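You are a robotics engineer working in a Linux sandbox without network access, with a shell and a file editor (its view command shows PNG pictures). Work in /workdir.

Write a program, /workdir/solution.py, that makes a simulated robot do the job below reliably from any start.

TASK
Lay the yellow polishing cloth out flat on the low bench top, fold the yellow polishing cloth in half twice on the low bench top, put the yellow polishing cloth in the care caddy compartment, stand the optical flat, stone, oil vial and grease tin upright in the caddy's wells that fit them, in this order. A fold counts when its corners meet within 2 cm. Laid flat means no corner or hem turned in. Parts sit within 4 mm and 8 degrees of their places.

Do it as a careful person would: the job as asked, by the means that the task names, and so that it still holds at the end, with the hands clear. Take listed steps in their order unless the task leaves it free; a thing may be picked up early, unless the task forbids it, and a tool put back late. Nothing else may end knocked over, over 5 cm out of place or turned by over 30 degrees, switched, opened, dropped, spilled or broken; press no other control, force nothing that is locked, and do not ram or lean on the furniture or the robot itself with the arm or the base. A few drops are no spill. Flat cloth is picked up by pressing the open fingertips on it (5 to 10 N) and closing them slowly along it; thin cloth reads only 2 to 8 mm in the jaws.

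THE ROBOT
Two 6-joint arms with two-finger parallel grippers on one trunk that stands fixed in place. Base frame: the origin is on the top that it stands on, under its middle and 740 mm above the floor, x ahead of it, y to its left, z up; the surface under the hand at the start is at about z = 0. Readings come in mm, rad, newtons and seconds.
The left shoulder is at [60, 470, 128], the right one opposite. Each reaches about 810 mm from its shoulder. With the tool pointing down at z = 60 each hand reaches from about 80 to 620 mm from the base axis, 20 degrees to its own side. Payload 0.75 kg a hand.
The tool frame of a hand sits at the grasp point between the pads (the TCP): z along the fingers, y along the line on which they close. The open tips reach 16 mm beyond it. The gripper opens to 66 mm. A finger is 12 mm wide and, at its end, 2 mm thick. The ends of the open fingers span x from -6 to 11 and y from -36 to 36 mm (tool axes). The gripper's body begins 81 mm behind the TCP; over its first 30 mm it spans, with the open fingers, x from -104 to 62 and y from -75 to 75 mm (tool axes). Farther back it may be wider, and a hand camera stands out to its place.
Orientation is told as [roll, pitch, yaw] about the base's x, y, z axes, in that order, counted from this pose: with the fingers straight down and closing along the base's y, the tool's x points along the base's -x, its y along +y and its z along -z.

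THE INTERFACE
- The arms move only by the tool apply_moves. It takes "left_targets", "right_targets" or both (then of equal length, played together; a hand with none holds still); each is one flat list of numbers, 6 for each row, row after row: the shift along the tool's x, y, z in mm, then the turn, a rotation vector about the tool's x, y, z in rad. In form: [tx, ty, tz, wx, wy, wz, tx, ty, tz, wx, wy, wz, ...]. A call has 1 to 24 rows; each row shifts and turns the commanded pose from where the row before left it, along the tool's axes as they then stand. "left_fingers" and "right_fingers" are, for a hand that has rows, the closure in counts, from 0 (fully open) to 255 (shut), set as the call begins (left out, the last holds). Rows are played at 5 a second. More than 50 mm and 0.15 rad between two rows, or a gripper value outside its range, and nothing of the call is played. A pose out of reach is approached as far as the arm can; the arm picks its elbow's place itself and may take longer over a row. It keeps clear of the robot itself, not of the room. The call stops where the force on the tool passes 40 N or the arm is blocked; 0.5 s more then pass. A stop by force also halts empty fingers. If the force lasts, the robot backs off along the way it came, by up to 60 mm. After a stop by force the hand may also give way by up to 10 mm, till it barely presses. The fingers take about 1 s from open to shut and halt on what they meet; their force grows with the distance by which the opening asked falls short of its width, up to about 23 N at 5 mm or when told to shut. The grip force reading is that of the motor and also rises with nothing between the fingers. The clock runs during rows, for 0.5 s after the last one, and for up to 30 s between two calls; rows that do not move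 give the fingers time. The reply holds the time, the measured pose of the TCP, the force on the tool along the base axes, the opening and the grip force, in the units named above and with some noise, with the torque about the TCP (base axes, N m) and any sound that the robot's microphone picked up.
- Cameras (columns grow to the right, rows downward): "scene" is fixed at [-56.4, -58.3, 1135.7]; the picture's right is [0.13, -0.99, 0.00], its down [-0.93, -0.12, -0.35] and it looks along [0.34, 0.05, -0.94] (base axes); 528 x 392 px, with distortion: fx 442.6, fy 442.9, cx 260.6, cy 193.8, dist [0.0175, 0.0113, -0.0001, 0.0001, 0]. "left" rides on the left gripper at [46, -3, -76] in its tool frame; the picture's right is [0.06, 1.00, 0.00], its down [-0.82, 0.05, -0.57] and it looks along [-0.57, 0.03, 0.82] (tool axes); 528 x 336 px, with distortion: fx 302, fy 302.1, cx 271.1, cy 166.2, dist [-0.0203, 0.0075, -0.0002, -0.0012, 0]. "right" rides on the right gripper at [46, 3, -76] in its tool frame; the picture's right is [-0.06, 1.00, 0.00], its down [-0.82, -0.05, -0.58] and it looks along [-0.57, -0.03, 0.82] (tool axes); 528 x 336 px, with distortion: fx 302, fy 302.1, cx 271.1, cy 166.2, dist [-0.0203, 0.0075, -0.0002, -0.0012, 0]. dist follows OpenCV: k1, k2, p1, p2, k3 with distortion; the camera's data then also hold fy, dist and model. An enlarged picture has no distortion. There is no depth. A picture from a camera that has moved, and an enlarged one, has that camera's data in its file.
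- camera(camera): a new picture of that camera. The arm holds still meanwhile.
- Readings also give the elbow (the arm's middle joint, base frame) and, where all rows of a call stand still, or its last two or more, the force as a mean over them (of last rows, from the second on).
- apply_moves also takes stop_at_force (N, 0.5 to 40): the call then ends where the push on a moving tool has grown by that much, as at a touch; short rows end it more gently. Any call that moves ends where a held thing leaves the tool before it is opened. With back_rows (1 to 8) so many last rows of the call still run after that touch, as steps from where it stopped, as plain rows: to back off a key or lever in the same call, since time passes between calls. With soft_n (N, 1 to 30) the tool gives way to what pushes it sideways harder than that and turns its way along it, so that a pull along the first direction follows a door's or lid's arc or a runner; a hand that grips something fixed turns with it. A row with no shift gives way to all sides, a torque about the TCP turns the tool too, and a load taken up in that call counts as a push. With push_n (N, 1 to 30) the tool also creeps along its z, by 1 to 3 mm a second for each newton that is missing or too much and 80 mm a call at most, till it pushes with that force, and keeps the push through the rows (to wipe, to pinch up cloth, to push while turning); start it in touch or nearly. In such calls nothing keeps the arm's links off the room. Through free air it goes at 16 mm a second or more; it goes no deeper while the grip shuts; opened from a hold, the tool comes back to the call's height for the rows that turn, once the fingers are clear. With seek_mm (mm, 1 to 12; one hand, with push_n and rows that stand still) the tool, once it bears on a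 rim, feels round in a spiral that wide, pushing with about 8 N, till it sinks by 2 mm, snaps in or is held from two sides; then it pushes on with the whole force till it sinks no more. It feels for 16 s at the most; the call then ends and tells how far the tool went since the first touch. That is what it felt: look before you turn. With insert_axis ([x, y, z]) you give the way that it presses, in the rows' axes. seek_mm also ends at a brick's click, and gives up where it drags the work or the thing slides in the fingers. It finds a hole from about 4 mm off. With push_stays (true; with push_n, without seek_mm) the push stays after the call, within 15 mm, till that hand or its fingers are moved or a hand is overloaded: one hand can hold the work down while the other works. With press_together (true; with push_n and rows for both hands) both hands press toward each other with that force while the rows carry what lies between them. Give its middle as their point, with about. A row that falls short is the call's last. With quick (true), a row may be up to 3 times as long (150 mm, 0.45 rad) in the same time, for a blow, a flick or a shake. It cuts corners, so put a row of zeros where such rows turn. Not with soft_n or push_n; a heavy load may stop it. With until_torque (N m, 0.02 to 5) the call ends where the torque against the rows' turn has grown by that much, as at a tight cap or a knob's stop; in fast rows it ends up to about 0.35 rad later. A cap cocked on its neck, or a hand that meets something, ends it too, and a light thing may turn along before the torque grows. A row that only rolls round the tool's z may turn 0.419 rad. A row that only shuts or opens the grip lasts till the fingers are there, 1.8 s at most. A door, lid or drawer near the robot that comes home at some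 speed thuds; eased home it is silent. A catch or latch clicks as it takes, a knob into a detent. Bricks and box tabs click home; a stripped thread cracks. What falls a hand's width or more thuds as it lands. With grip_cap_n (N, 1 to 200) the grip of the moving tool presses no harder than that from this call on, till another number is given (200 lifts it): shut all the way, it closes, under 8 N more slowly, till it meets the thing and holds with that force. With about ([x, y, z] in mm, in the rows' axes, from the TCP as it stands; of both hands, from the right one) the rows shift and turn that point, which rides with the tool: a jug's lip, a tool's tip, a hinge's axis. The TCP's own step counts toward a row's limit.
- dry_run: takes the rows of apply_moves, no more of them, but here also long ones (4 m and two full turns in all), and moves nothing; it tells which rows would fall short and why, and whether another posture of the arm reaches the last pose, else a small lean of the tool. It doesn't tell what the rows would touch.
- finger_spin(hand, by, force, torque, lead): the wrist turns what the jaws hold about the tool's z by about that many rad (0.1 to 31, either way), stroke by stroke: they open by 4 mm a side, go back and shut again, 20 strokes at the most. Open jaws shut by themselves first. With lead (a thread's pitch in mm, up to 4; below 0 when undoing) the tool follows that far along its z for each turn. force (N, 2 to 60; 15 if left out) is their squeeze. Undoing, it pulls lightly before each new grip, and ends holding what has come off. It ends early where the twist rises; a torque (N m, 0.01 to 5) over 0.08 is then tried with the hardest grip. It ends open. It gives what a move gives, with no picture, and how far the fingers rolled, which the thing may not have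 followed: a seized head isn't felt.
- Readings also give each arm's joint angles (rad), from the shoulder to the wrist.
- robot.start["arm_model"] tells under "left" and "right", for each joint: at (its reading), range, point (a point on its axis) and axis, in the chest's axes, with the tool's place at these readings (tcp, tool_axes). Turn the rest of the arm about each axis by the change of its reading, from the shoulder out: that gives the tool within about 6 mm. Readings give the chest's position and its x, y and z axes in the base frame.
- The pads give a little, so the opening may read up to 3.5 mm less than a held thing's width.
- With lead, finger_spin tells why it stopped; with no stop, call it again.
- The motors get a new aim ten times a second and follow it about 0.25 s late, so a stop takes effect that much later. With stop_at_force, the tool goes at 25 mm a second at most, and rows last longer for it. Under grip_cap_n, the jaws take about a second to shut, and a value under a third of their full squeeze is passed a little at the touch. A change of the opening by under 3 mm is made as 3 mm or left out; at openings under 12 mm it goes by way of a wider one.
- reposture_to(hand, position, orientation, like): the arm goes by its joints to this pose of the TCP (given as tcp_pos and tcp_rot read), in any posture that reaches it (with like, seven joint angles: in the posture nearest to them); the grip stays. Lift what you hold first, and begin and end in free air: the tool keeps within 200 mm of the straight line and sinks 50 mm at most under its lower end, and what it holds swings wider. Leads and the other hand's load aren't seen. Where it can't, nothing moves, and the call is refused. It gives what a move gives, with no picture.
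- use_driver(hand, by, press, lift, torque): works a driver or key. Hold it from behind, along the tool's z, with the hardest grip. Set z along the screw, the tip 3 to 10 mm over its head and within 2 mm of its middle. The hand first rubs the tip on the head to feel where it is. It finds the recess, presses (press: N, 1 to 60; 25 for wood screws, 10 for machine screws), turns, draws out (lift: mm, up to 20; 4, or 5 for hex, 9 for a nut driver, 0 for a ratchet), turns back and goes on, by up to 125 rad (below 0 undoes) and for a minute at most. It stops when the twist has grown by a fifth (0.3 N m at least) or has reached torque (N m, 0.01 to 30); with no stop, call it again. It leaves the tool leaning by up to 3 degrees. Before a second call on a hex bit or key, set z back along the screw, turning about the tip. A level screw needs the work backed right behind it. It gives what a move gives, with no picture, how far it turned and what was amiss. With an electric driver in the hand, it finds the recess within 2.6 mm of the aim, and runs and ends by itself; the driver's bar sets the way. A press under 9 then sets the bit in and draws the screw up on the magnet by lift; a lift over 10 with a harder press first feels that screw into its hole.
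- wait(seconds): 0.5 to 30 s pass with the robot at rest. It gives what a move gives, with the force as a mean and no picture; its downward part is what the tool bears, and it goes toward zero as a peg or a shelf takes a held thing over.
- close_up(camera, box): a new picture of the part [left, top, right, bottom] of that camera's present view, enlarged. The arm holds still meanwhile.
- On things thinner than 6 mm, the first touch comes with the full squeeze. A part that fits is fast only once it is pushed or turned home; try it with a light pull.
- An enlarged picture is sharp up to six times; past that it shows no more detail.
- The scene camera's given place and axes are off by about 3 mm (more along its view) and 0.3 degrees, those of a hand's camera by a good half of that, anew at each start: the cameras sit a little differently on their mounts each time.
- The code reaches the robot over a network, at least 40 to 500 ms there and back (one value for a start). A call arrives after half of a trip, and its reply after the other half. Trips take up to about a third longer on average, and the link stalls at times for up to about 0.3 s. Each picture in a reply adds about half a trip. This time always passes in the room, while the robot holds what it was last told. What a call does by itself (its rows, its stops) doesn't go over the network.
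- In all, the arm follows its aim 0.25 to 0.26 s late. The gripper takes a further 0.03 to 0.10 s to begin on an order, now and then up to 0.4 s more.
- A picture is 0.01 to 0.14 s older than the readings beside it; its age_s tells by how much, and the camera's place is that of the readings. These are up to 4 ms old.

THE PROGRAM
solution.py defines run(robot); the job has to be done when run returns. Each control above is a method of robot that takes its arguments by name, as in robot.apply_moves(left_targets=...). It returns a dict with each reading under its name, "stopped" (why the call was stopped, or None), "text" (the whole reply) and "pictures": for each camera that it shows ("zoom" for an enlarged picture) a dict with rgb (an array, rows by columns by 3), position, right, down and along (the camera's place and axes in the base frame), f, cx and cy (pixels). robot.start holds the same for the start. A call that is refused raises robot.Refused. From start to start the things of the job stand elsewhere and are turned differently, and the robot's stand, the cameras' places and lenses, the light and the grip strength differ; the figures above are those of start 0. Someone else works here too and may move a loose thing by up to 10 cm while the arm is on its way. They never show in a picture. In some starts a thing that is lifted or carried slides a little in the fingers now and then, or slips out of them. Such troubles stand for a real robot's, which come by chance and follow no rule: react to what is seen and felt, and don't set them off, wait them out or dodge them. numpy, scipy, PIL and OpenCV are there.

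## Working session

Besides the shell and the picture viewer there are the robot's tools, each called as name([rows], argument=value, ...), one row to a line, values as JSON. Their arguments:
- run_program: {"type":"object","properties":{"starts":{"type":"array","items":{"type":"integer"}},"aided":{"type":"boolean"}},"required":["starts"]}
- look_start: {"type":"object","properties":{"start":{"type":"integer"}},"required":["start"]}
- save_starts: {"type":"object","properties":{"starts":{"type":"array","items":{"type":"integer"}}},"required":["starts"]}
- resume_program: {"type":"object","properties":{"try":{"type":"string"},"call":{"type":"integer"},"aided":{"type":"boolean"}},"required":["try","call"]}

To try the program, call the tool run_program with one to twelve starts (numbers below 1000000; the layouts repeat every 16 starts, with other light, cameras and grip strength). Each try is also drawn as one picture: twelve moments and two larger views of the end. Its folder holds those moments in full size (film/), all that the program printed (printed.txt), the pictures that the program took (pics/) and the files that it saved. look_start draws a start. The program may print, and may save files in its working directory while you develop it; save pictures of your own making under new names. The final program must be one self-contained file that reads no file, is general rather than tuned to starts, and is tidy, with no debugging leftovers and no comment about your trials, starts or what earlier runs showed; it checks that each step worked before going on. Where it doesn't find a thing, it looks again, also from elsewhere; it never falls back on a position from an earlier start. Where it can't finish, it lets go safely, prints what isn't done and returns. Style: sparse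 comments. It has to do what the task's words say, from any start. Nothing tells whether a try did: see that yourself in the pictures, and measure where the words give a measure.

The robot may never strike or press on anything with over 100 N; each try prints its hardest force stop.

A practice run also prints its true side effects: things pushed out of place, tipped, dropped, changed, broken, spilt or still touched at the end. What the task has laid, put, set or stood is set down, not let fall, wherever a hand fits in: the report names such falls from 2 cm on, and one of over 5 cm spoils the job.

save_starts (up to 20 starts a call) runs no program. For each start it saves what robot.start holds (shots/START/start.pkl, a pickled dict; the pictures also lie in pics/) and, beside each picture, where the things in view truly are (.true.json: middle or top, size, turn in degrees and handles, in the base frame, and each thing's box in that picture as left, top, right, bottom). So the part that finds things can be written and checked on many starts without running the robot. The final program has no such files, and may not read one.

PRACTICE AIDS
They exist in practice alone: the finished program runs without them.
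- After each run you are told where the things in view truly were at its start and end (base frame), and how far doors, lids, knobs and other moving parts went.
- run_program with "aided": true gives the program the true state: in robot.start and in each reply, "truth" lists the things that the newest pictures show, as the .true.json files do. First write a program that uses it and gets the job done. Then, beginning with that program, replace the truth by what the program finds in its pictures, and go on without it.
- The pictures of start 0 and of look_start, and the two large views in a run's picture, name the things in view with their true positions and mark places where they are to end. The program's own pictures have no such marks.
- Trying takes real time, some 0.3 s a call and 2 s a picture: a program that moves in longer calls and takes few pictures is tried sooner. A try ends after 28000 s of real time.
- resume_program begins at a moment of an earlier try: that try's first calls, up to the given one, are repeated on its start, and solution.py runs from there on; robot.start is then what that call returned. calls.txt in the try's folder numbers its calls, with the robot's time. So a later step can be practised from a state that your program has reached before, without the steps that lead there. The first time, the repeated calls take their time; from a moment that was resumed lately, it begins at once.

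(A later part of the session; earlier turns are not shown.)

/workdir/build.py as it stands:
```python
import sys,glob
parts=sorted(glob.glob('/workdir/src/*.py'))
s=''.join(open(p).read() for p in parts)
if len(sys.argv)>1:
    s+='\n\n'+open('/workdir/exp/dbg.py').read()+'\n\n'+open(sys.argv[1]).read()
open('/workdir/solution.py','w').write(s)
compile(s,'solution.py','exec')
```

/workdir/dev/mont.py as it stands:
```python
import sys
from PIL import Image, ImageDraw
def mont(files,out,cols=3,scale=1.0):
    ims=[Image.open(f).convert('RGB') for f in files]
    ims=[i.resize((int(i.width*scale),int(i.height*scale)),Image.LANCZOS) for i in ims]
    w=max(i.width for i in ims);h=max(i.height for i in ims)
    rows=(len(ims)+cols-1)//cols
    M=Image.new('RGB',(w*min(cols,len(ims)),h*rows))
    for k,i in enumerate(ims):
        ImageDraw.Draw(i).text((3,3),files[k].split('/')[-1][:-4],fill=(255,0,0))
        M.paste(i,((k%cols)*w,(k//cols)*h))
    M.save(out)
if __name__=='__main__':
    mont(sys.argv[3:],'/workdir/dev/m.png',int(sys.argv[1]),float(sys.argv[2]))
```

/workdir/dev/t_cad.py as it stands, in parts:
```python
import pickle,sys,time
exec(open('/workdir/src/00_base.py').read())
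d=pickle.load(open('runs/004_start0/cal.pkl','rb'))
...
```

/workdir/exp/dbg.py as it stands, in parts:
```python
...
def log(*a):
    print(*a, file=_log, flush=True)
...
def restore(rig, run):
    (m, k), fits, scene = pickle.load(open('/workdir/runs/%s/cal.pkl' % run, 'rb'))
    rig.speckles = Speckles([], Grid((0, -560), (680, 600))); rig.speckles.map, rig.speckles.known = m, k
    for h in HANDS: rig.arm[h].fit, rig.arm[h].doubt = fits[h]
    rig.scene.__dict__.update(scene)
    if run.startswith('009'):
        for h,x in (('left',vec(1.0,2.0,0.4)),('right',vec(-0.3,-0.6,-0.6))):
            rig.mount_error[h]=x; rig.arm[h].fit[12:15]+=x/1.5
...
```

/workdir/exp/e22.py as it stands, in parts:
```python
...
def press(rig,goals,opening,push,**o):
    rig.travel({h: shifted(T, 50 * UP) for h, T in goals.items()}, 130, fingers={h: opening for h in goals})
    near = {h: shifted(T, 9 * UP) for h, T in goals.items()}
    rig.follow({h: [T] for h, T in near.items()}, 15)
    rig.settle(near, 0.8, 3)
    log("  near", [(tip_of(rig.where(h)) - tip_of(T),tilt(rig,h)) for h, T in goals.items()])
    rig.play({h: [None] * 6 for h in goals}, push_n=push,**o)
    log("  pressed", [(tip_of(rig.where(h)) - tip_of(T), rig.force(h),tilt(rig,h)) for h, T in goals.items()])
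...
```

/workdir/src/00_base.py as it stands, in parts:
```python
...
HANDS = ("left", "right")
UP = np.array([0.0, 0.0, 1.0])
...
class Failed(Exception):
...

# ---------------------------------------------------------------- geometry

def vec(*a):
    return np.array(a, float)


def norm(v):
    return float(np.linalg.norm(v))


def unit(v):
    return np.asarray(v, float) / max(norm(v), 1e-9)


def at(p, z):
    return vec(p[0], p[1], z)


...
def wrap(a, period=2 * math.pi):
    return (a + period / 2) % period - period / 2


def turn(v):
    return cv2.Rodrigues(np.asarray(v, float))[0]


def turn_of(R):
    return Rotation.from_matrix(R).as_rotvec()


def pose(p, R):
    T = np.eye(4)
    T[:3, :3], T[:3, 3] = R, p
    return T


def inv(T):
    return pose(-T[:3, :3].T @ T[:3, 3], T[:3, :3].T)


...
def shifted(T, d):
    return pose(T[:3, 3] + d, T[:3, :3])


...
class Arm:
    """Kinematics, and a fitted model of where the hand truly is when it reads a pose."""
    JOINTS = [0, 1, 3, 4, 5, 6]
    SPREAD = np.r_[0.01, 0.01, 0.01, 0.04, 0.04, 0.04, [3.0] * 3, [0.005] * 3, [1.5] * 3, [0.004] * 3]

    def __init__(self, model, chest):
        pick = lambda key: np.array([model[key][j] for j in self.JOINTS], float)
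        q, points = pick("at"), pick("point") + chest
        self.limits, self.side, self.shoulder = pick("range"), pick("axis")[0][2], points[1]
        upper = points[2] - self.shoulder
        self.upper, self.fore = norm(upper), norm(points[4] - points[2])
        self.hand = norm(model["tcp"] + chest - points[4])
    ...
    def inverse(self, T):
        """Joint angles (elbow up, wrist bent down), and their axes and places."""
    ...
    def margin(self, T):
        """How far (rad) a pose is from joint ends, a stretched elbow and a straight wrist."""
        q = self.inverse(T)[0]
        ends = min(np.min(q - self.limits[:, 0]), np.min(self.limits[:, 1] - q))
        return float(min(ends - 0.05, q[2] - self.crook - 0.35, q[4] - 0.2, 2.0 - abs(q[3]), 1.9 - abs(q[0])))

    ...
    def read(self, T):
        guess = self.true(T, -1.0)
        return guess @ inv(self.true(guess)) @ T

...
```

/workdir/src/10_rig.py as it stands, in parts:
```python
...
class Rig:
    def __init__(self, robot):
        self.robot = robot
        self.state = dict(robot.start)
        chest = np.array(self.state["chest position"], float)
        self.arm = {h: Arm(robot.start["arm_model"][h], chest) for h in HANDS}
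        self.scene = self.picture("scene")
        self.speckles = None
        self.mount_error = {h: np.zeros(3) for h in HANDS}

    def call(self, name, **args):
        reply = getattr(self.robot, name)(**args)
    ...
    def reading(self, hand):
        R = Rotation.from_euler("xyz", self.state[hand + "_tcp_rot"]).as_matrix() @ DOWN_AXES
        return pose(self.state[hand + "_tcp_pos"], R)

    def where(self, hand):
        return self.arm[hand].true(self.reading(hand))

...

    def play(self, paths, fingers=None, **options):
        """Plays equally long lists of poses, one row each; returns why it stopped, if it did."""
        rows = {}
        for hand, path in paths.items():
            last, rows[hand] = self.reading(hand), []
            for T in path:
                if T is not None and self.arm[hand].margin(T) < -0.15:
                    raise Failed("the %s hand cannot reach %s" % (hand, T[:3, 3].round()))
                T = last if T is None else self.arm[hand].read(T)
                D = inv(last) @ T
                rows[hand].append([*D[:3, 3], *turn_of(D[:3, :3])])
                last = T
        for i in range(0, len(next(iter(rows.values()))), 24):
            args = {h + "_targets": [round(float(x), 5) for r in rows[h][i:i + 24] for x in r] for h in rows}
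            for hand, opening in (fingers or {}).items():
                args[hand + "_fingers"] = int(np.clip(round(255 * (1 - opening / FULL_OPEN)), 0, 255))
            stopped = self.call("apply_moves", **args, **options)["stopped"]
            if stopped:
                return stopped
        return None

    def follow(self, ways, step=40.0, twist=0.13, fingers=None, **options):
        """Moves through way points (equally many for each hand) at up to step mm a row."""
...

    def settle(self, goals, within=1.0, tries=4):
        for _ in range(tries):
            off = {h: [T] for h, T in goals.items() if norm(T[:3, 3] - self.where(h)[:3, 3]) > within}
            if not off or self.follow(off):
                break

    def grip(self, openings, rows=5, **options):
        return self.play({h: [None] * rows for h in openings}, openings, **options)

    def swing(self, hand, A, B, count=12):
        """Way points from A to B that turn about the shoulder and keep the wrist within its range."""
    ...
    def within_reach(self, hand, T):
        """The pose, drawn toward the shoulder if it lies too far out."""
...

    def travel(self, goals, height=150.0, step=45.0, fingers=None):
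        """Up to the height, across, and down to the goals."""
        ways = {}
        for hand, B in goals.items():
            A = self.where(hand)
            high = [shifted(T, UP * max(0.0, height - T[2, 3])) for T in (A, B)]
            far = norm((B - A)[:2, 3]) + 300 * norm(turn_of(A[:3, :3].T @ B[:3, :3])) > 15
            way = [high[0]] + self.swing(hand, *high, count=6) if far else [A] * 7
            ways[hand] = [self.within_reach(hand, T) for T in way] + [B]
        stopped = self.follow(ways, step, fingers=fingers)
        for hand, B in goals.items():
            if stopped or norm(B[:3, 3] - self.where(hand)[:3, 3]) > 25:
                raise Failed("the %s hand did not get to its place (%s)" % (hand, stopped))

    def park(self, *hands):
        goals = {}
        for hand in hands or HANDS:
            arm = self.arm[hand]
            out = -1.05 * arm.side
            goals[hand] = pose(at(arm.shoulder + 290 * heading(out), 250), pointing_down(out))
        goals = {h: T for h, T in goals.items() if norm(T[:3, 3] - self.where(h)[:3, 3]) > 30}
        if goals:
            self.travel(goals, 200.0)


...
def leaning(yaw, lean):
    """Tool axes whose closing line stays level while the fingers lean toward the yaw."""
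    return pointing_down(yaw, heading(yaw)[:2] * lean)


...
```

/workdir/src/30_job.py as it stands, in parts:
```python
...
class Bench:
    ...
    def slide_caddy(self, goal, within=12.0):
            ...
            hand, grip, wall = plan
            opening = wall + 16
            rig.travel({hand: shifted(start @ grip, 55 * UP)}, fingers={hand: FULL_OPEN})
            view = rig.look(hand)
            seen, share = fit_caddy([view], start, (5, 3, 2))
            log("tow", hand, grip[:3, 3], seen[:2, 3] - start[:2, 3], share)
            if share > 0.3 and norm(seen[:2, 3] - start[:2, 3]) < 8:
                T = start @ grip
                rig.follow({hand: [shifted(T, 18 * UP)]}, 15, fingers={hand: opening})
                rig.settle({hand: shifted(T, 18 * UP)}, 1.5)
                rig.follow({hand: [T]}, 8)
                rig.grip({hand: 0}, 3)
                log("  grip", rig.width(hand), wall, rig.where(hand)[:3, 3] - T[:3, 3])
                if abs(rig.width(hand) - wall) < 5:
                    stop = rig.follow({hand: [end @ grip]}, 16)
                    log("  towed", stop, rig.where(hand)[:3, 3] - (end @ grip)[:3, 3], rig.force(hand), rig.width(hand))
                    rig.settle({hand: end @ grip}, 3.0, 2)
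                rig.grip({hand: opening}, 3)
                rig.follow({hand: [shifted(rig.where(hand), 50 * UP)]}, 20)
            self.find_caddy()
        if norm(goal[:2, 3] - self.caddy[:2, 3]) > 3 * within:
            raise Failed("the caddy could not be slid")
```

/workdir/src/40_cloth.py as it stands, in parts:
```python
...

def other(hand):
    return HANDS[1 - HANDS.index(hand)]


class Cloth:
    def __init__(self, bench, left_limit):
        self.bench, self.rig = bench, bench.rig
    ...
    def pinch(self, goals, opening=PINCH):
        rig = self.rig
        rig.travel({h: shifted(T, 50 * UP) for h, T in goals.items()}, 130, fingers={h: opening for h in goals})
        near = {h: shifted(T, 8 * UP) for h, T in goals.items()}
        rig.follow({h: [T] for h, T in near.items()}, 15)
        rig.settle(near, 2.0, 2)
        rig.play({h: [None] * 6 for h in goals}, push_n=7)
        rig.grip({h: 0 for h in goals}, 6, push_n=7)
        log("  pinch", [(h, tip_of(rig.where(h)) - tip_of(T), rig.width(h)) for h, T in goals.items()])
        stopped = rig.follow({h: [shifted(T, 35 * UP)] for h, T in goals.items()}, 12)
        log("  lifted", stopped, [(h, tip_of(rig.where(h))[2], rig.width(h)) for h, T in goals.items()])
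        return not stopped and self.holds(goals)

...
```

View /workdir/dev/m.png

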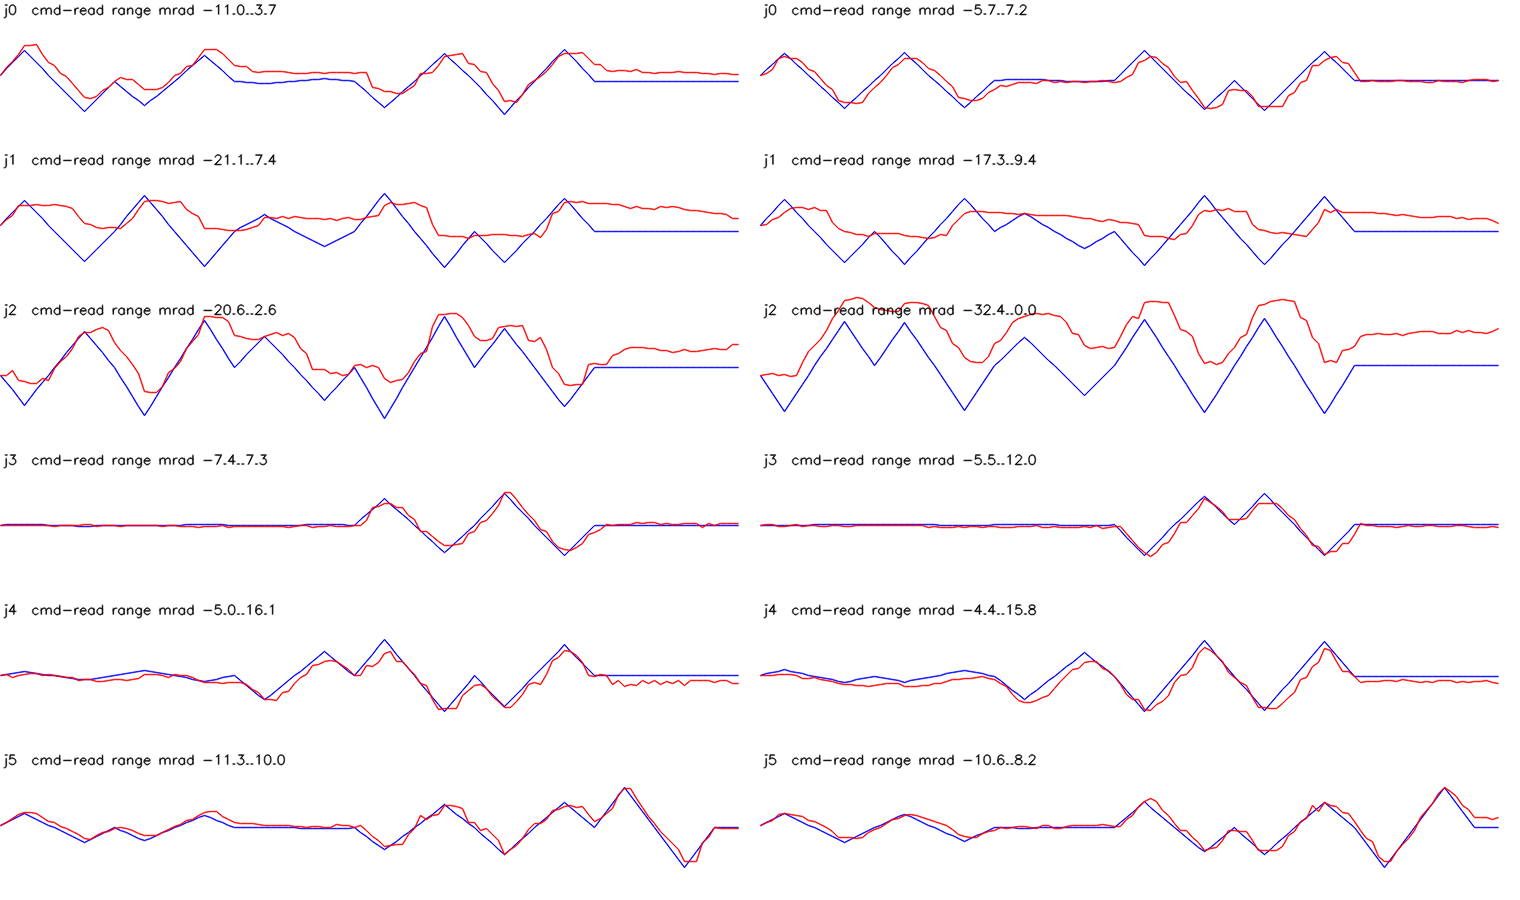

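```bash
cd /workdir && python3 - <<'EOF'
p='src/10_rig.py'; s=open(p).read()
s=s.replace('''        self.mount_error = {h: np.zeros(3) for h in HANDS}
''','''        self.mount_error = {h: np.zeros(3) for h in HANDS}
        self.lag = {h: np.zeros(6) for h in HANDS}
''')
a=s.index('    def play(self'); b=s.index('        for i in range(0, len(next(iter(rows')
s=s[:a]+'''    def row(self, hand, A, B, exact):
        """The row from reading A to B; an exact one also takes up the lag that friction leaves in the joints."""
        arm, lag = self.arm[hand], self.lag[hand]
        q, axes, points = arm.inverse(B)
        change = wrap(q - arm.inverse(A)[0])
        self.lag[hand] = np.clip(lag + change * (1 + 3 * exact * (abs(change) > 0.0007)), -arm.LAG, arm.LAG)
        if exact:
            self.lag[hand] = np.where(abs(change) > 0.0015, np.sign(change) * arm.LAG, self.lag[hand])
            more = (self.lag[hand] - lag) * [arm.side, 1, 1, arm.side, 1, arm.side]
            B = pose(B[:3, 3] + more @ np.cross(axes, B[:3, 3] - points), turn(more @ axes) @ B[:3, :3])
        D = inv(A) @ B
        return [*D[:3, 3], *turn_of(D[:3, :3])]

    def play(self, paths, fingers=None, exact=False, **options):
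        """Plays equally long lists of poses, one row each; returns why it stopped, if it did."""
        rows = {}
        for hand, path in paths.items():
            last, rows[hand] = self.reading(hand), []
            for T in path:
                if T is None:
                    rows[hand].append([0.0] * 6)
                    continue
                if self.arm[hand].margin(T) < -0.15:
                    raise Failed("the %s hand cannot reach %s" % (hand, T[:3, 3].round()))
                T = self.arm[hand].read(T)
                rows[hand].append(self.row(hand, last, T, exact))
                last = T
'''+s[b:]
open(p,'w').write(s)
p='src/00_base.py'; s=open(p).read()
s=s.replace('''    SPREAD = np.r_''','''    LAG = vec(4.5, 9, 8, 4, 6, 5) / 1000
    SPREAD = np.r_''')
open(p,'w').write(s)
EOF
cat > exp/e24.py <<'EOF'
def run(robot):
    rig=Rig(robot); restore(rig,'009_start0'); rng=np.random.default_rng(0)
    for exact in (False,True):
        E=[]
        for k in range(5):
            goals={h:pose(vec(rng.uniform(220,420),s*rng.uniform(130,200),70),leaning(s*math.pi/2+rng.uniform(-.4,.4),rng.uniform(-.3,0))) for h,s in zip(HANDS,(1,-1))}
            rig.travel({h:shifted(T,45*UP) for h,T in goals.items()},130)
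            e=[]
            for z in (24,12,5,0,-5):
                rig.follow({h:[shifted(T,z*UP)] for h,T in goals.items()},12,exact=exact)
                e.append([np.r_[rig.where(h)[:3,3]-T[:3,3]-z*UP,1000*turn_of(rig.where(h)[:3,:3]@T[:3,:3].T)] for h,T in goals.items()])
            for j in range(3):
                d=np.r_[rng.uniform(-3,3,2),-1]; goals={h:shifted(T,d) for h,T in goals.items()}
                rig.follow({h:[shifted(T,z*UP)] for h,T in goals.items()},12,exact=exact)
                e.append([np.r_[rig.where(h)[:3,3]-T[:3,3]-z*UP,1000*turn_of(rig.where(h)[:3,:3]@T[:3,:3].T)] for h,T in goals.items()])
            E.append(e)
        log(exact); log(np.sqrt((np.array(E)**2).mean((0,2))))
EOF
python3 build.py exp/e24.py
```

```text
(no output)
```

resume_program(try="013_start0", call=188)

```text
start 0: the program ran to its end; ended at 529 s after 91 calls; force stops 0; side effects: none; picture: runs/029_start0/film.png
truly, at the start (base frame, mm): yellow polishing cloth middle [420.0, 336.0, 20.0], its own corners [[476.0, 338.0, 1.0], [420.0, 444.0, 16.0], [404.0, 343.0, 84.0], [357.0, 239.0, 1.0]], 24% lying open; low bench top top [230.0, -200.0, 0.0], turned 90.0 degrees; care caddy compartment top [417.0, -125.0, 5.0], turned 161.0 degrees; wooden care caddy middle [405.0, -158.0, 11.0], turned 161.0 degrees; round optical flat middle [302.0, 496.0, 34.0], turned -50.0 degrees; red deburring stone middle [232.0, 338.0, 35.0], turned 44.0 degrees; small oil vial middle [245.0, 252.0, 54.0], turned 174.0 degrees; small grease tin middle [267.0, 402.0, 36.0], turned 88.0 degrees; grey care kit board middle [266.0, 375.0, 9.0], turned 88.0 degrees
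truly, at the end (base frame, mm): yellow polishing cloth middle [348.0, 1.0, 2.0], its own corners [[189.0, -159.0, 1.0], [193.0, 159.0, 1.0], [504.0, 158.0, 1.0], [503.0, -151.0, 1.0]], 99% lying open; low bench top top [230.0, -200.0, 0.0], turned 90.0 degrees; care caddy compartment top [417.0, -425.0, 5.0], turned 161.0 degrees; wooden care caddy middle [405.0, -458.0, 11.0], turned 161.0 degrees; round optical flat middle [302.0, 496.0, 34.0], turned -50.0 degrees; red deburring stone middle [232.0, 338.0, 35.0], turned 44.0 degrees; small oil vial middle [245.0, 252.0, 54.0], turned 174.0 degrees; small grease tin middle [267.0, 402.0, 36.0], turned 88.0 degrees; grey care kit board middle [266.0, 375.0, 9.0], turned 88.0 degrees
```

```bash
cd /workdir && cat runs/029_start0/log.txt
```

```text
False
[[1.  0.6 2.5 4.9 7.6 4.2]
 [0.7 0.9 0.9 3.  3.2 1.9]
 [0.9 0.7 0.3 2.1 2.6 2.6]
 [0.5 0.7 1.  2.4 2.7 4.1]
 [0.8 0.7 0.6 2.  4.2 2.9]
 [0.9 1.4 2.  4.1 3.9 2.2]
 [1.7 1.2 1.8 4.1 4.7 2.1]
 [0.9 1.5 1.4 3.3 4.1 3.5]]
True
[[0.7 1.1 2.2 3.8 3.5 3.9]
 [0.8 0.6 0.6 3.  4.3 4.3]
 [0.8 1.1 0.5 3.1 2.8 7.2]
 [1.2 0.9 0.6 4.5 3.5 4.9]
 [1.2 1.1 0.5 3.6 2.4 5.4]
 [1.5 1.7 1.3 3.4 2.1 4. ]
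 [1.8 1.3 1.6 2.7 3.2 4.6]
 [1.1 1.4 0.9 2.7 3.3 3.6]]
```

```bash
cd /workdir && grep -h -A1 -E "pinched|hanging|^c1 \[|^c2 \[" runs/013_start0/log.txt runs/015_start0/log.txt | cut -c1-170 | grep -v "^--" | head -24; python3 - <<'EOF'
p='src/10_rig.py'; s=open(p).read()
s=s.replace('''        self.lag = {h: np.zeros(6) for h in HANDS}
''','')
a=s.index('    def row(self'); b=s.index('        for i in range(0, len(next(iter(rows')
s=s[:a]+'''    def play(self, paths, fingers=None, **options):
        """Plays equally long lists of poses, one row each; returns why it stopped, if it did."""
        rows = {}
        for hand, path in paths.items():
            last, rows[hand] = self.reading(hand), []
            for T in path:
                if T is not None and self.arm[hand].margin(T) < -0.15:
                    raise Failed("the %s hand cannot reach %s" % (hand, T[:3, 3].round()))
                T = last if T is None else self.arm[hand].read(T)
                D = inv(last) @ T
                rows[hand].append([*D[:3, 3], *turn_of(D[:3, :3])])
                last = T
'''+s[b:]
a=s.index('    def settle(self'); b=s.index('    def grip(self')
s=s[:a]+'''    def lower(self, goals, heights, **options):
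        """Comes down on the goals in stages, aiming anew each time, as the joints lag."""
        for z in heights:
            stopped = self.follow({h: [shifted(T, z * UP)] for h, T in goals.items()}, 13.0, **options)
            if stopped:
                return stopped
        return None

'''+s[b:]
a=s.index('    def travel(self'); b=s.index('    def park(self')
s=s[:a]+'''    def travel(self, goals, height=150.0, step=44.0, fingers=None):
        """Up to the height, across, and down to the goals; two hands keep a gap while they turn."""
        ways, last = {}, {}
        for hand, B in goals.items():
            ends = [{h: self.where(h) for h in HANDS}, {**{h: self.where(h) for h in HANDS}, **goals}]
            high = []
            for end in ends:
                gap = at(end[hand][:3, 3] - end[other(hand)][:3, 3], 0)
                aside = unit(gap) * np.clip((300 - norm(gap)) / 2, 0, 70) * (len(goals) > 1)
                high.append(shifted(end[hand], aside + UP * max(0.0, height - end[hand][2, 3])))
            A = ends[0][hand]
            far = norm((B - A)[:2, 3]) + 300 * norm(turn_of(A[:3, :3].T @ B[:3, :3])) > 15
            way = [shifted(A, UP * (high[0] - A)[2, 3]), high[0]] + self.swing(hand, *high, count=6) if far else [A] * 8
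            ways[hand] = [self.within_reach(hand, T) for T in way]
            last[hand] = [self.within_reach(hand, shifted(B, UP * (way[-1] - B)[2, 3] * far)), B]
        stopped = self.follow(ways, step, fingers=fingers)
        astray = any(norm(ways[h][-1][:3, 3] - self.where(h)[:3, 3]) > 60 for h in goals)
        stopped = stopped or astray or self.follow(last, step)
        if stopped or any(norm(B[:3, 3] - self.where(h)[:3, 3]) > 25 for h, B in goals.items()):
            raise Failed("a hand did not get to its place")

'''+s[b:]
open(p,'w').write(s)
p='src/00_base.py'; s=open(p).read()
s=s.replace('''    LAG = vec(4.5, 9, 8, 4, 6, 5) / 1000
''','')
s=s.replace('''# ---------------------------------------------------------------- geometry
''','''def other(hand):
    return HANDS[1 - HANDS.index(hand)]


# ---------------------------------------------------------------- geometry
''')
open(p,'w').write(s)
p='src/40_cloth.py'; s=open(p).read()
s=s.replace('''def other(hand):
    return HANDS[1 - HANDS.index(hand)]


''','')
s=s.replace('''        near = {h: shifted(T, 8 * UP) for h, T in goals.items()}
        rig.follow({h: [T] for h, T in near.items()}, 15)
        rig.settle(near, 2.0, 2)
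''','''        rig.lower(goals, (20, 8))
''')
open(p,'w').write(s)
p='src/30_job.py'; s=open(p).read()
s=s.replace('''                rig.follow({hand: [shifted(T, 18 * UP)]}, 15, fingers={hand: opening})
                rig.settle({hand: shifted(T, 18 * UP)}, 1.5)
                rig.follow({hand: [T]}, 8)
''','''                rig.lower({hand: T}, (30, 17, 0), fingers={hand: opening})
''').replace("rig.settle({hand: end @ grip}, 3.0, 2)","rig.follow({hand: [end @ grip]}, 16)")
open(p,'w').write(s)
p='exp/e22.py'; s=open(p).read()
s=s.replace('''    near = {h: shifted(T, 9 * UP) for h, T in goals.items()}
    rig.follow({h: [T] for h, T in near.items()}, 15)
    rig.settle(near, 0.8, 3)
''','''    rig.lower(goals,(26,14,6))
''').replace('''    near = {h: shifted(T, 9 * UP) for h, T in goals.items()}
    rig.follow({h: [T] for h, T in near.items()}, 15); rig.settle(near, 0.8, 3)
''','''    rig.lower(goals,(26,14,7))
''')
open(p,'w').write(s)
EOF
echo "dict(b1=9,b2=7,hem=4.5,fold=9,open=48,push=7,lean=0.35)" > exp/var.txt; python3 build.py exp/e22.py
```

```text
c1 [[189, -159, 1], [193, 159, 1], [504, 158, 1], [503, -151, 1]] sides [318.  311.  309.  314.1] 0.99 top 8.0
c1 area 97293 t 424.2 call 13
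pinched [[202.0, -159.0, 1.0], [205.0, 157.0, 1.0], [479.0, 155.0, 1.0], [475.0, -154.0, 1.0]] [array([341.2, 143.1,  17.2]), array([ 339.3, -146.7,   18.6])]
hanging [[220.0, -188.0, 49.0], [230.0, 128.0, 48.0], [230.0, 130.0, 50.0], [223.0, -180.0, 50.0]]
laid [[251.0, -186.0, 1.0], [253.0, 131.0, 1.0], [269.0, 132.0, 6.0], [265.0, -177.0, 1.0]]
c2 [[251, -186, 1], [254, 132, 1], [269, 132, 6], [265, -177, 1]] sides [318.   15.8 309.1  16.6] 0.53 top 17.0
c2 area 50846 t 467.1 call 32
pinched [[253.0, -179.0, 1.0], [260.0, 113.0, 1.0], [278.0, 120.0, 8.0], [267.0, -173.0, 1.0]] [array([327.2, -36.3,  12.3])]
hanging [[278.0, -3.0, 35.0], [271.0, 24.0, 37.0], [326.0, 85.0, 10.0], [357.0, -84.0, 2.0]]
laid [[295.0, -30.0, 3.0], [287.0, -27.0, 8.0], [368.0, 68.0, 9.0], [349.0, -125.0, 1.0]]
pinched [[213.0, -157.0, 1.0], [216.0, 158.0, 1.0], [484.0, 156.0, 1.0], [479.0, -152.0, 1.0]]
hanging [[507.0, 80.0, 63.0], [191.0, 105.0, 50.0], [187.0, 105.0, 52.0], [499.0, 83.0, 65.0]] 2.8 2.8
c1 [[501, 59, 3], [182, 54, 1], [177, 57, 2], [489, 63, 2]] sides [319.    5.9 312.1  12.7] 0.52 top 15.0
c1 area 48822 t 470.7 call 19
pinched [[475.0, 48.0, 3.0], [200.0, 55.0, 1.0], [198.0, 56.0, 2.0], [460.0, 54.0, 2.0]]
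hanging [[406.0, 24.0, 24.0], [388.0, 29.0, 24.0], [379.0, 83.0, 49.0], [382.0, 74.0, 62.0]] 10.2 3.6
c2 [[376, 31, 2], [314, 19, 1], [322, 104, 5], [336, 91, 1]] sides [63.2 85.5 19.5 72.1] 0.28 top 28.0
c2 area 26357 t 507.4 call 33
```

resume_program(try="013_start0", call=188, aided=true)

```text
start 0: the program ran to its end; ended at 517 s after 43 calls; force stops 0; side effects: none; picture: runs/030_start0/film.png
truly, at the start (base frame, mm): yellow polishing cloth middle [420.0, 336.0, 20.0], its own corners [[476.0, 338.0, 1.0], [420.0, 444.0, 16.0], [404.0, 343.0, 84.0], [357.0, 239.0, 1.0]], 24% lying open; low bench top top [230.0, -200.0, 0.0], turned 90.0 degrees; care caddy compartment top [417.0, -125.0, 5.0], turned 161.0 degrees; wooden care caddy middle [405.0, -158.0, 11.0], turned 161.0 degrees; round optical flat middle [302.0, 496.0, 34.0], turned -50.0 degrees; red deburring stone middle [232.0, 338.0, 35.0], turned 44.0 degrees; small oil vial middle [245.0, 252.0, 54.0], turned 174.0 degrees; small grease tin middle [267.0, 402.0, 36.0], turned 88.0 degrees; grey care kit board middle [266.0, 375.0, 9.0], turned 88.0 degrees
truly, at the end (base frame, mm): yellow polishing cloth middle [302.0, -50.0, 13.0], its own corners [[423.0, -85.0, 3.0], [276.0, -84.0, 1.0], [319.0, 62.0, 6.0], [342.0, 38.0, 1.0]], 29% lying open; low bench top top [230.0, -200.0, 0.0], turned 90.0 degrees; care caddy compartment top [417.0, -425.0, 5.0], turned 161.0 degrees; wooden care caddy middle [405.0, -458.0, 11.0], turned 161.0 degrees; round optical flat middle [302.0, 496.0, 34.0], turned -50.0 degrees; red deburring stone middle [232.0, 338.0, 35.0], turned 44.0 degrees; small oil vial middle [245.0, 252.0, 54.0], turned 174.0 degrees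; small grease tin middle [267.0, 402.0, 36.0], turned 88.0 degrees; grey care kit board middle [266.0, 375.0, 9.0], turned 88.0 degrees
```

```bash
cd /workdir && R=runs/030_start0; cat $R/log.txt; rm dev/m.png; python3 dev/mont.py 3 1.0 $R/p1.png $R/c1.png $R/w1.png $R/w2.png $R/p2.png $R/c2.png
```

```text
flat [[189.0, -159.0, 1.0], [193.0, 159.0, 1.0], [504.0, 158.0, 1.0], [503.0, -151.0, 1.0]] [501.7 152.5] [ 499.6 -153.7] [192.4 153.3] [ 188.6 -160.7]
  near [(array([ 0.5, -0.1,  5.8]), -0.08), (array([-0.6, -0.5,  5.1]), 0.28)]
  pressed [(array([ 1.2, -2. , -0.3]), array([ 0.3, -0.2, 13.8]), 0.43), (array([1.1, 1.6, 1.4]), array([-2.7, -2. , 11.7]), -0.25)]
  shut [[214.0, -161.0, 1.0], [214.0, 157.0, 1.0], [489.0, 160.0, 1.0], [488.0, -151.0, 1.0]] [2.8, 2.8] [array([354.6, 136.3,  -0.4]), array([ 354. , -141.6,    1.3])]
hanging [[500.0, 85.0, 37.0], [183.0, 102.0, 36.0], [180.0, 102.0, 38.0], [491.0, 92.0, 39.0]] 2.8 2.8
c1 [[496, 54, 2], [179, 49, 1], [174, 52, 2], [486, 62, 1]] sides [317.    5.9 312.2  12.8] 0.51 top 16.0
c1 area 48512 t 474.5 call 23
rect [336.5 -22.  322.7 155.5   1.7]
hi lo 77.187705349746 -76.99882533216072 [343.5 -21.8   0. ]
  pressed [ 0.4 -0.7  0.1] [-1.4  3.1 11.2] -0.13
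  pressed [2.7 3.3 1.6] [ 0.   0.6 12.4] 0.59
  shut [[478.0, 57.0, 2.0], [195.0, 48.0, 1.0], [191.0, 52.0, 3.0], [467.0, 63.0, 2.0]] [3.0, 6.8] [array([ 1.2, -2.6, -0. ]), array([1.9, 4.4, 1.5])]
hanging [[445.0, -101.0, 3.0], [319.0, -87.0, 4.0], [391.0, 50.0, 7.0], [390.0, 43.0, 42.0]] 2.8 2.0
c2 [[423, -85, 3], [276, -84, 1], [319, 62, 6], [342, 38, 1]] sides [147.  152.3  33.6 147.3] 0.29 top 45.0
c2 area 27075 t 516.5 call 43
rect [304.3 -41.3 161.9 236.8  27.7]
```

View /workdir/dev/m.png

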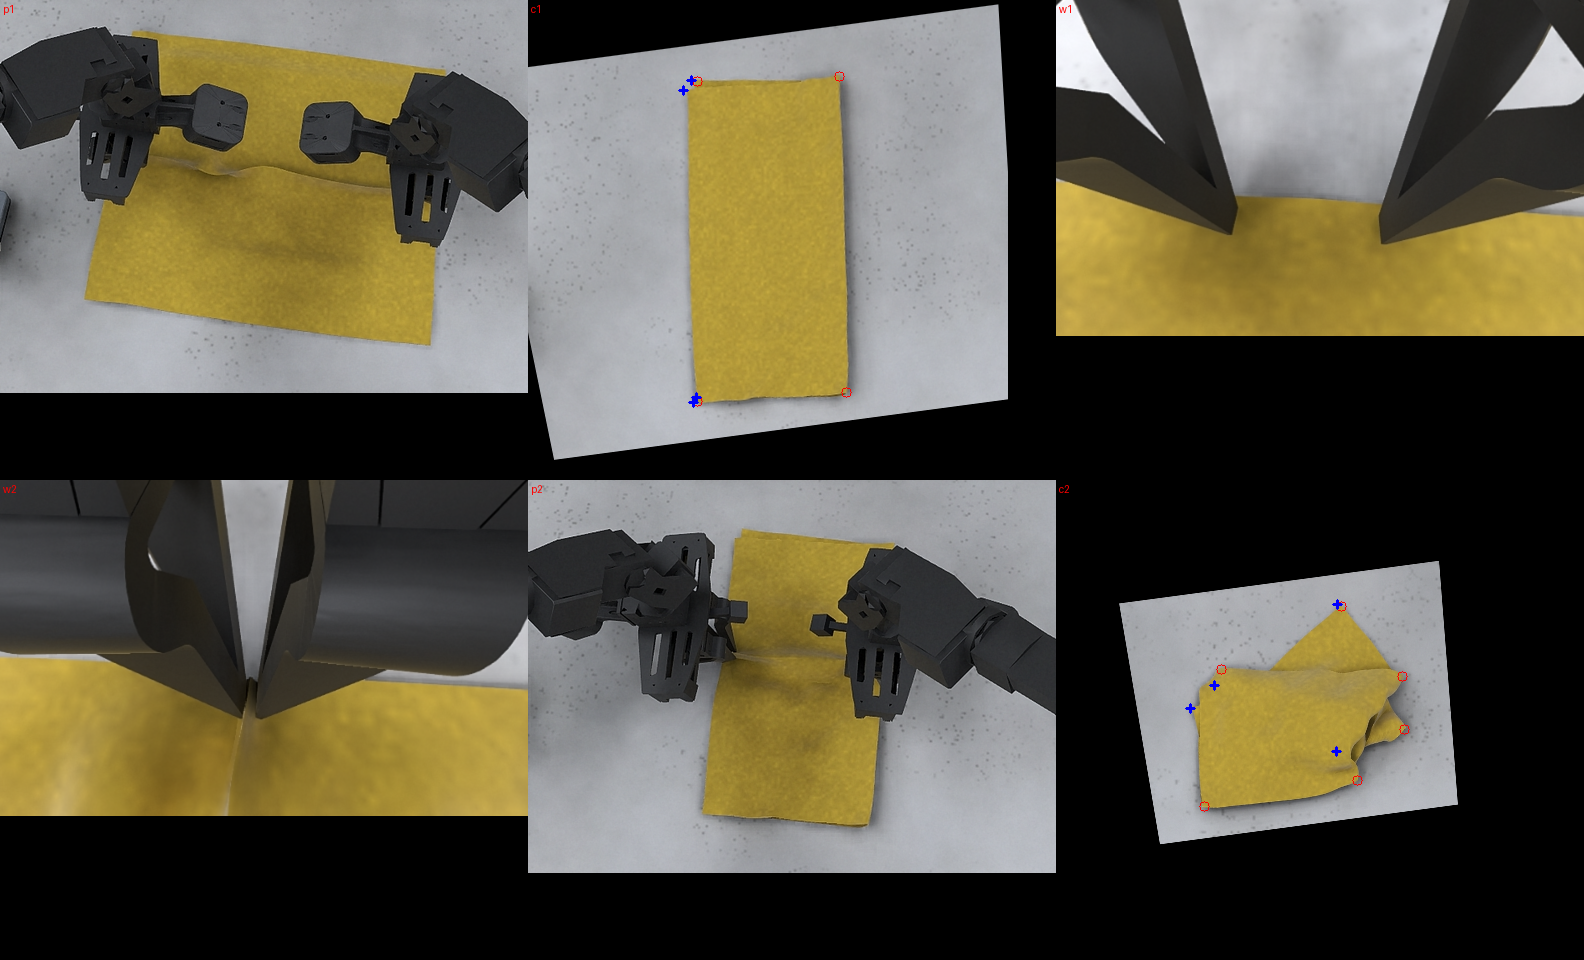

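```bash
cd /workdir && cat runs/022_start0/log.txt runs/023_start0/log.txt | grep -E "^[0-9]|widths" | cut -c1-150 | sed 's/\[\[.*//' ; python3 dev/mont.py 3 0.75 runs/022_start0/s?.png runs/023_start0/s?.png
```

```text
0 (56, 12, 'fast', 14) 
   f 13.4 widths [10.6, 10.4] [-25  26  42 -29]
0 (56, 5, 'fast', 14) 
   f 7.5 widths [10.8, 10.6] [-26  47  53 -30]
1 (56, 5, 'slow', 14) 
   f 6.0 widths [10.4, 10.0] [-22  21  46 -22]
```

View /workdir/dev/m.png

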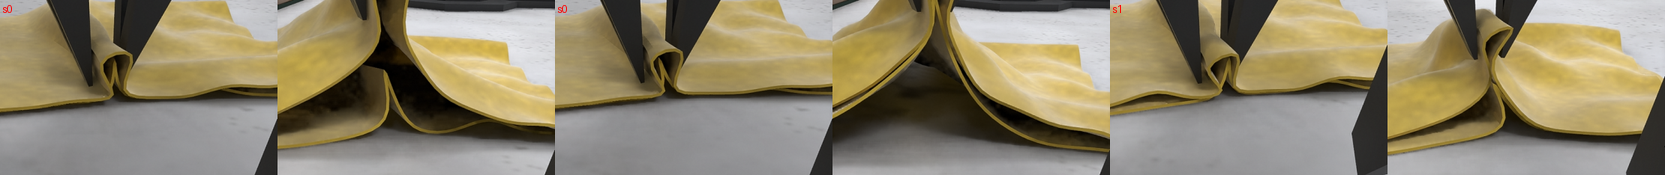

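```bash
cd /workdir && python3 dev/mont.py 1 2.0 runs/022_start0/s?.png runs/023_start0/s?.png; cat runs/019_start0/log.txt | cut -c1-200 | head -30
```

```text
(335, 18, 200) f [ 2.  -1.  18.8] z 0.6 w 11.2 bottom [ 22. -31.] top [ 22. -37.] moved [-4.8 -4.5 -0.2]
(260, 7, 4) f [ 1.1 -2.4 13.8] z 0.4 w 19.4 bottom [20.  1.] top [20.  2.] moved [-1.3  0.3  0. ]
(400, 7, 200) f [-1.6  2.3 11.4] z -0.0 w 10.8 bottom [ -6. -25.] top [ -6. -25.] moved [0.2 0.1 0.1]
```

View /workdir/dev/m.png

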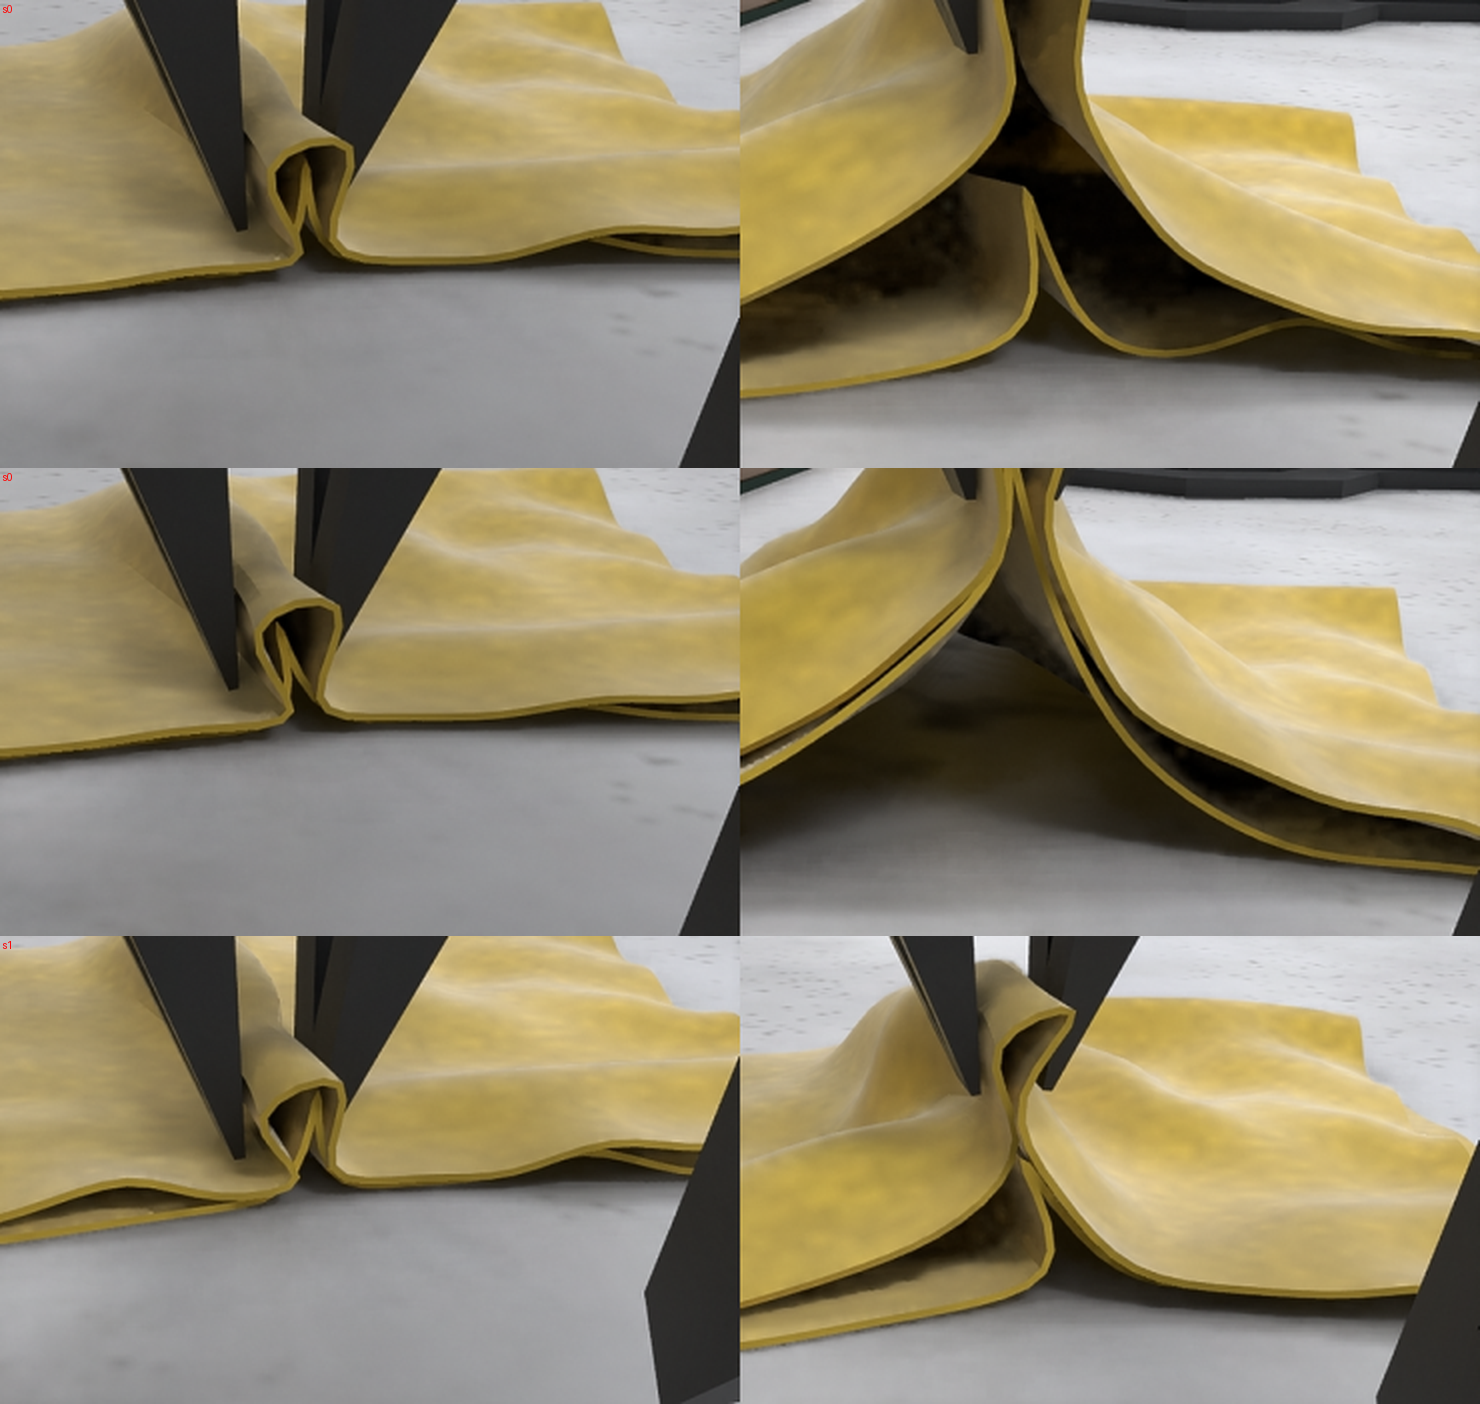

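```bash
cd /workdir
echo "dict(b2=7,hem=5,fold=9,open=48,push=7,lean=0.3)" > exp/var.txt; python3 build.py exp/e22.py
```

```text
(no output)
```

resume_program(try="027_start0", call=208, aided=true)

```text
start 0: the program ran to its end; ended at 516 s after 23 calls; force stops 0; side effects: none; picture: runs/031_start0/film.png
truly, at the start (base frame, mm): yellow polishing cloth middle [420.0, 336.0, 20.0], its own corners [[476.0, 338.0, 1.0], [420.0, 444.0, 16.0], [404.0, 343.0, 84.0], [357.0, 239.0, 1.0]], 24% lying open; low bench top top [230.0, -200.0, 0.0], turned 90.0 degrees; care caddy compartment top [417.0, -125.0, 5.0], turned 161.0 degrees; wooden care caddy middle [405.0, -158.0, 11.0], turned 161.0 degrees; round optical flat middle [302.0, 496.0, 34.0], turned -50.0 degrees; red deburring stone middle [232.0, 338.0, 35.0], turned 44.0 degrees; small oil vial middle [245.0, 252.0, 54.0], turned 174.0 degrees; small grease tin middle [267.0, 402.0, 36.0], turned 88.0 degrees; grey care kit board middle [266.0, 375.0, 9.0], turned 88.0 degrees
truly, at the end (base frame, mm): yellow polishing cloth middle [294.0, -17.0, 9.0], its own corners [[376.0, 63.0, 7.0], [351.0, 56.0, 1.0], [328.0, 66.0, 1.0], [380.0, 19.0, 1.0]], 27% lying open; low bench top top [230.0, -200.0, 0.0], turned 90.0 degrees; care caddy compartment top [417.0, -425.0, 5.0], turned 161.0 degrees; wooden care caddy middle [405.0, -458.0, 11.0], turned 161.0 degrees; round optical flat middle [302.0, 496.0, 34.0], turned -50.0 degrees; red deburring stone middle [232.0, 338.0, 35.0], turned 44.0 degrees; small oil vial middle [245.0, 252.0, 54.0], turned 174.0 degrees; small grease tin middle [267.0, 402.0, 36.0], turned 88.0 degrees; grey care kit board middle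 [266.0, 375.0, 9.0], turned 88.0 degrees
```

```bash
cd /workdir && R=runs/031_start0; cat $R/log.txt; rm dev/m.png; python3 dev/mont.py 3 1.0 $R/c1.png $R/w1.png $R/w2.png $R/p2.png $R/c2.png
```

```text
c1 [[497, 67, 3], [181, 66, 4], [173, 39, 2], [488, 44, 3]] sides [316.   28.2 315.   24.7] 0.52 top 17.0
c1 area 50787 t 473.2 call 3
rect [335.3 -17.5 323.4 163.6   0.8]
hi lo 81.38545144547217 -79.11888888007964 [342.3 -17.4   0. ]
  pressed [ 0.9 -3.3 -0.3] [-0.3  1.4 10.9] -0.26
  pressed [1.9 2.2 1.5] [-0.4  0.4 13. ] 0.35
  shut [[482.0, 68.0, 3.0], [201.0, 66.0, 4.0], [195.0, 38.0, 2.0], [474.0, 42.0, 3.0]] [2.8, 8.0] [array([-1. , -4.2, -0.3]), array([1.8, 2. , 1.6])]
hanging [[399.0, 58.0, 25.0], [377.0, 70.0, 25.0], [391.0, 39.0, 24.0], [399.0, 14.0, 35.0]] 2.8 7.0
c2 [[376, 63, 7], [351, 56, 1], [328, 66, 1], [380, 19, 1]] sides [26.6 25.1 70.1 44.6] 0.27 top 28.0
c2 area 24939 t 515.3 call 23
rect [300.4 -20.5 155.9 179.    0. ]
```

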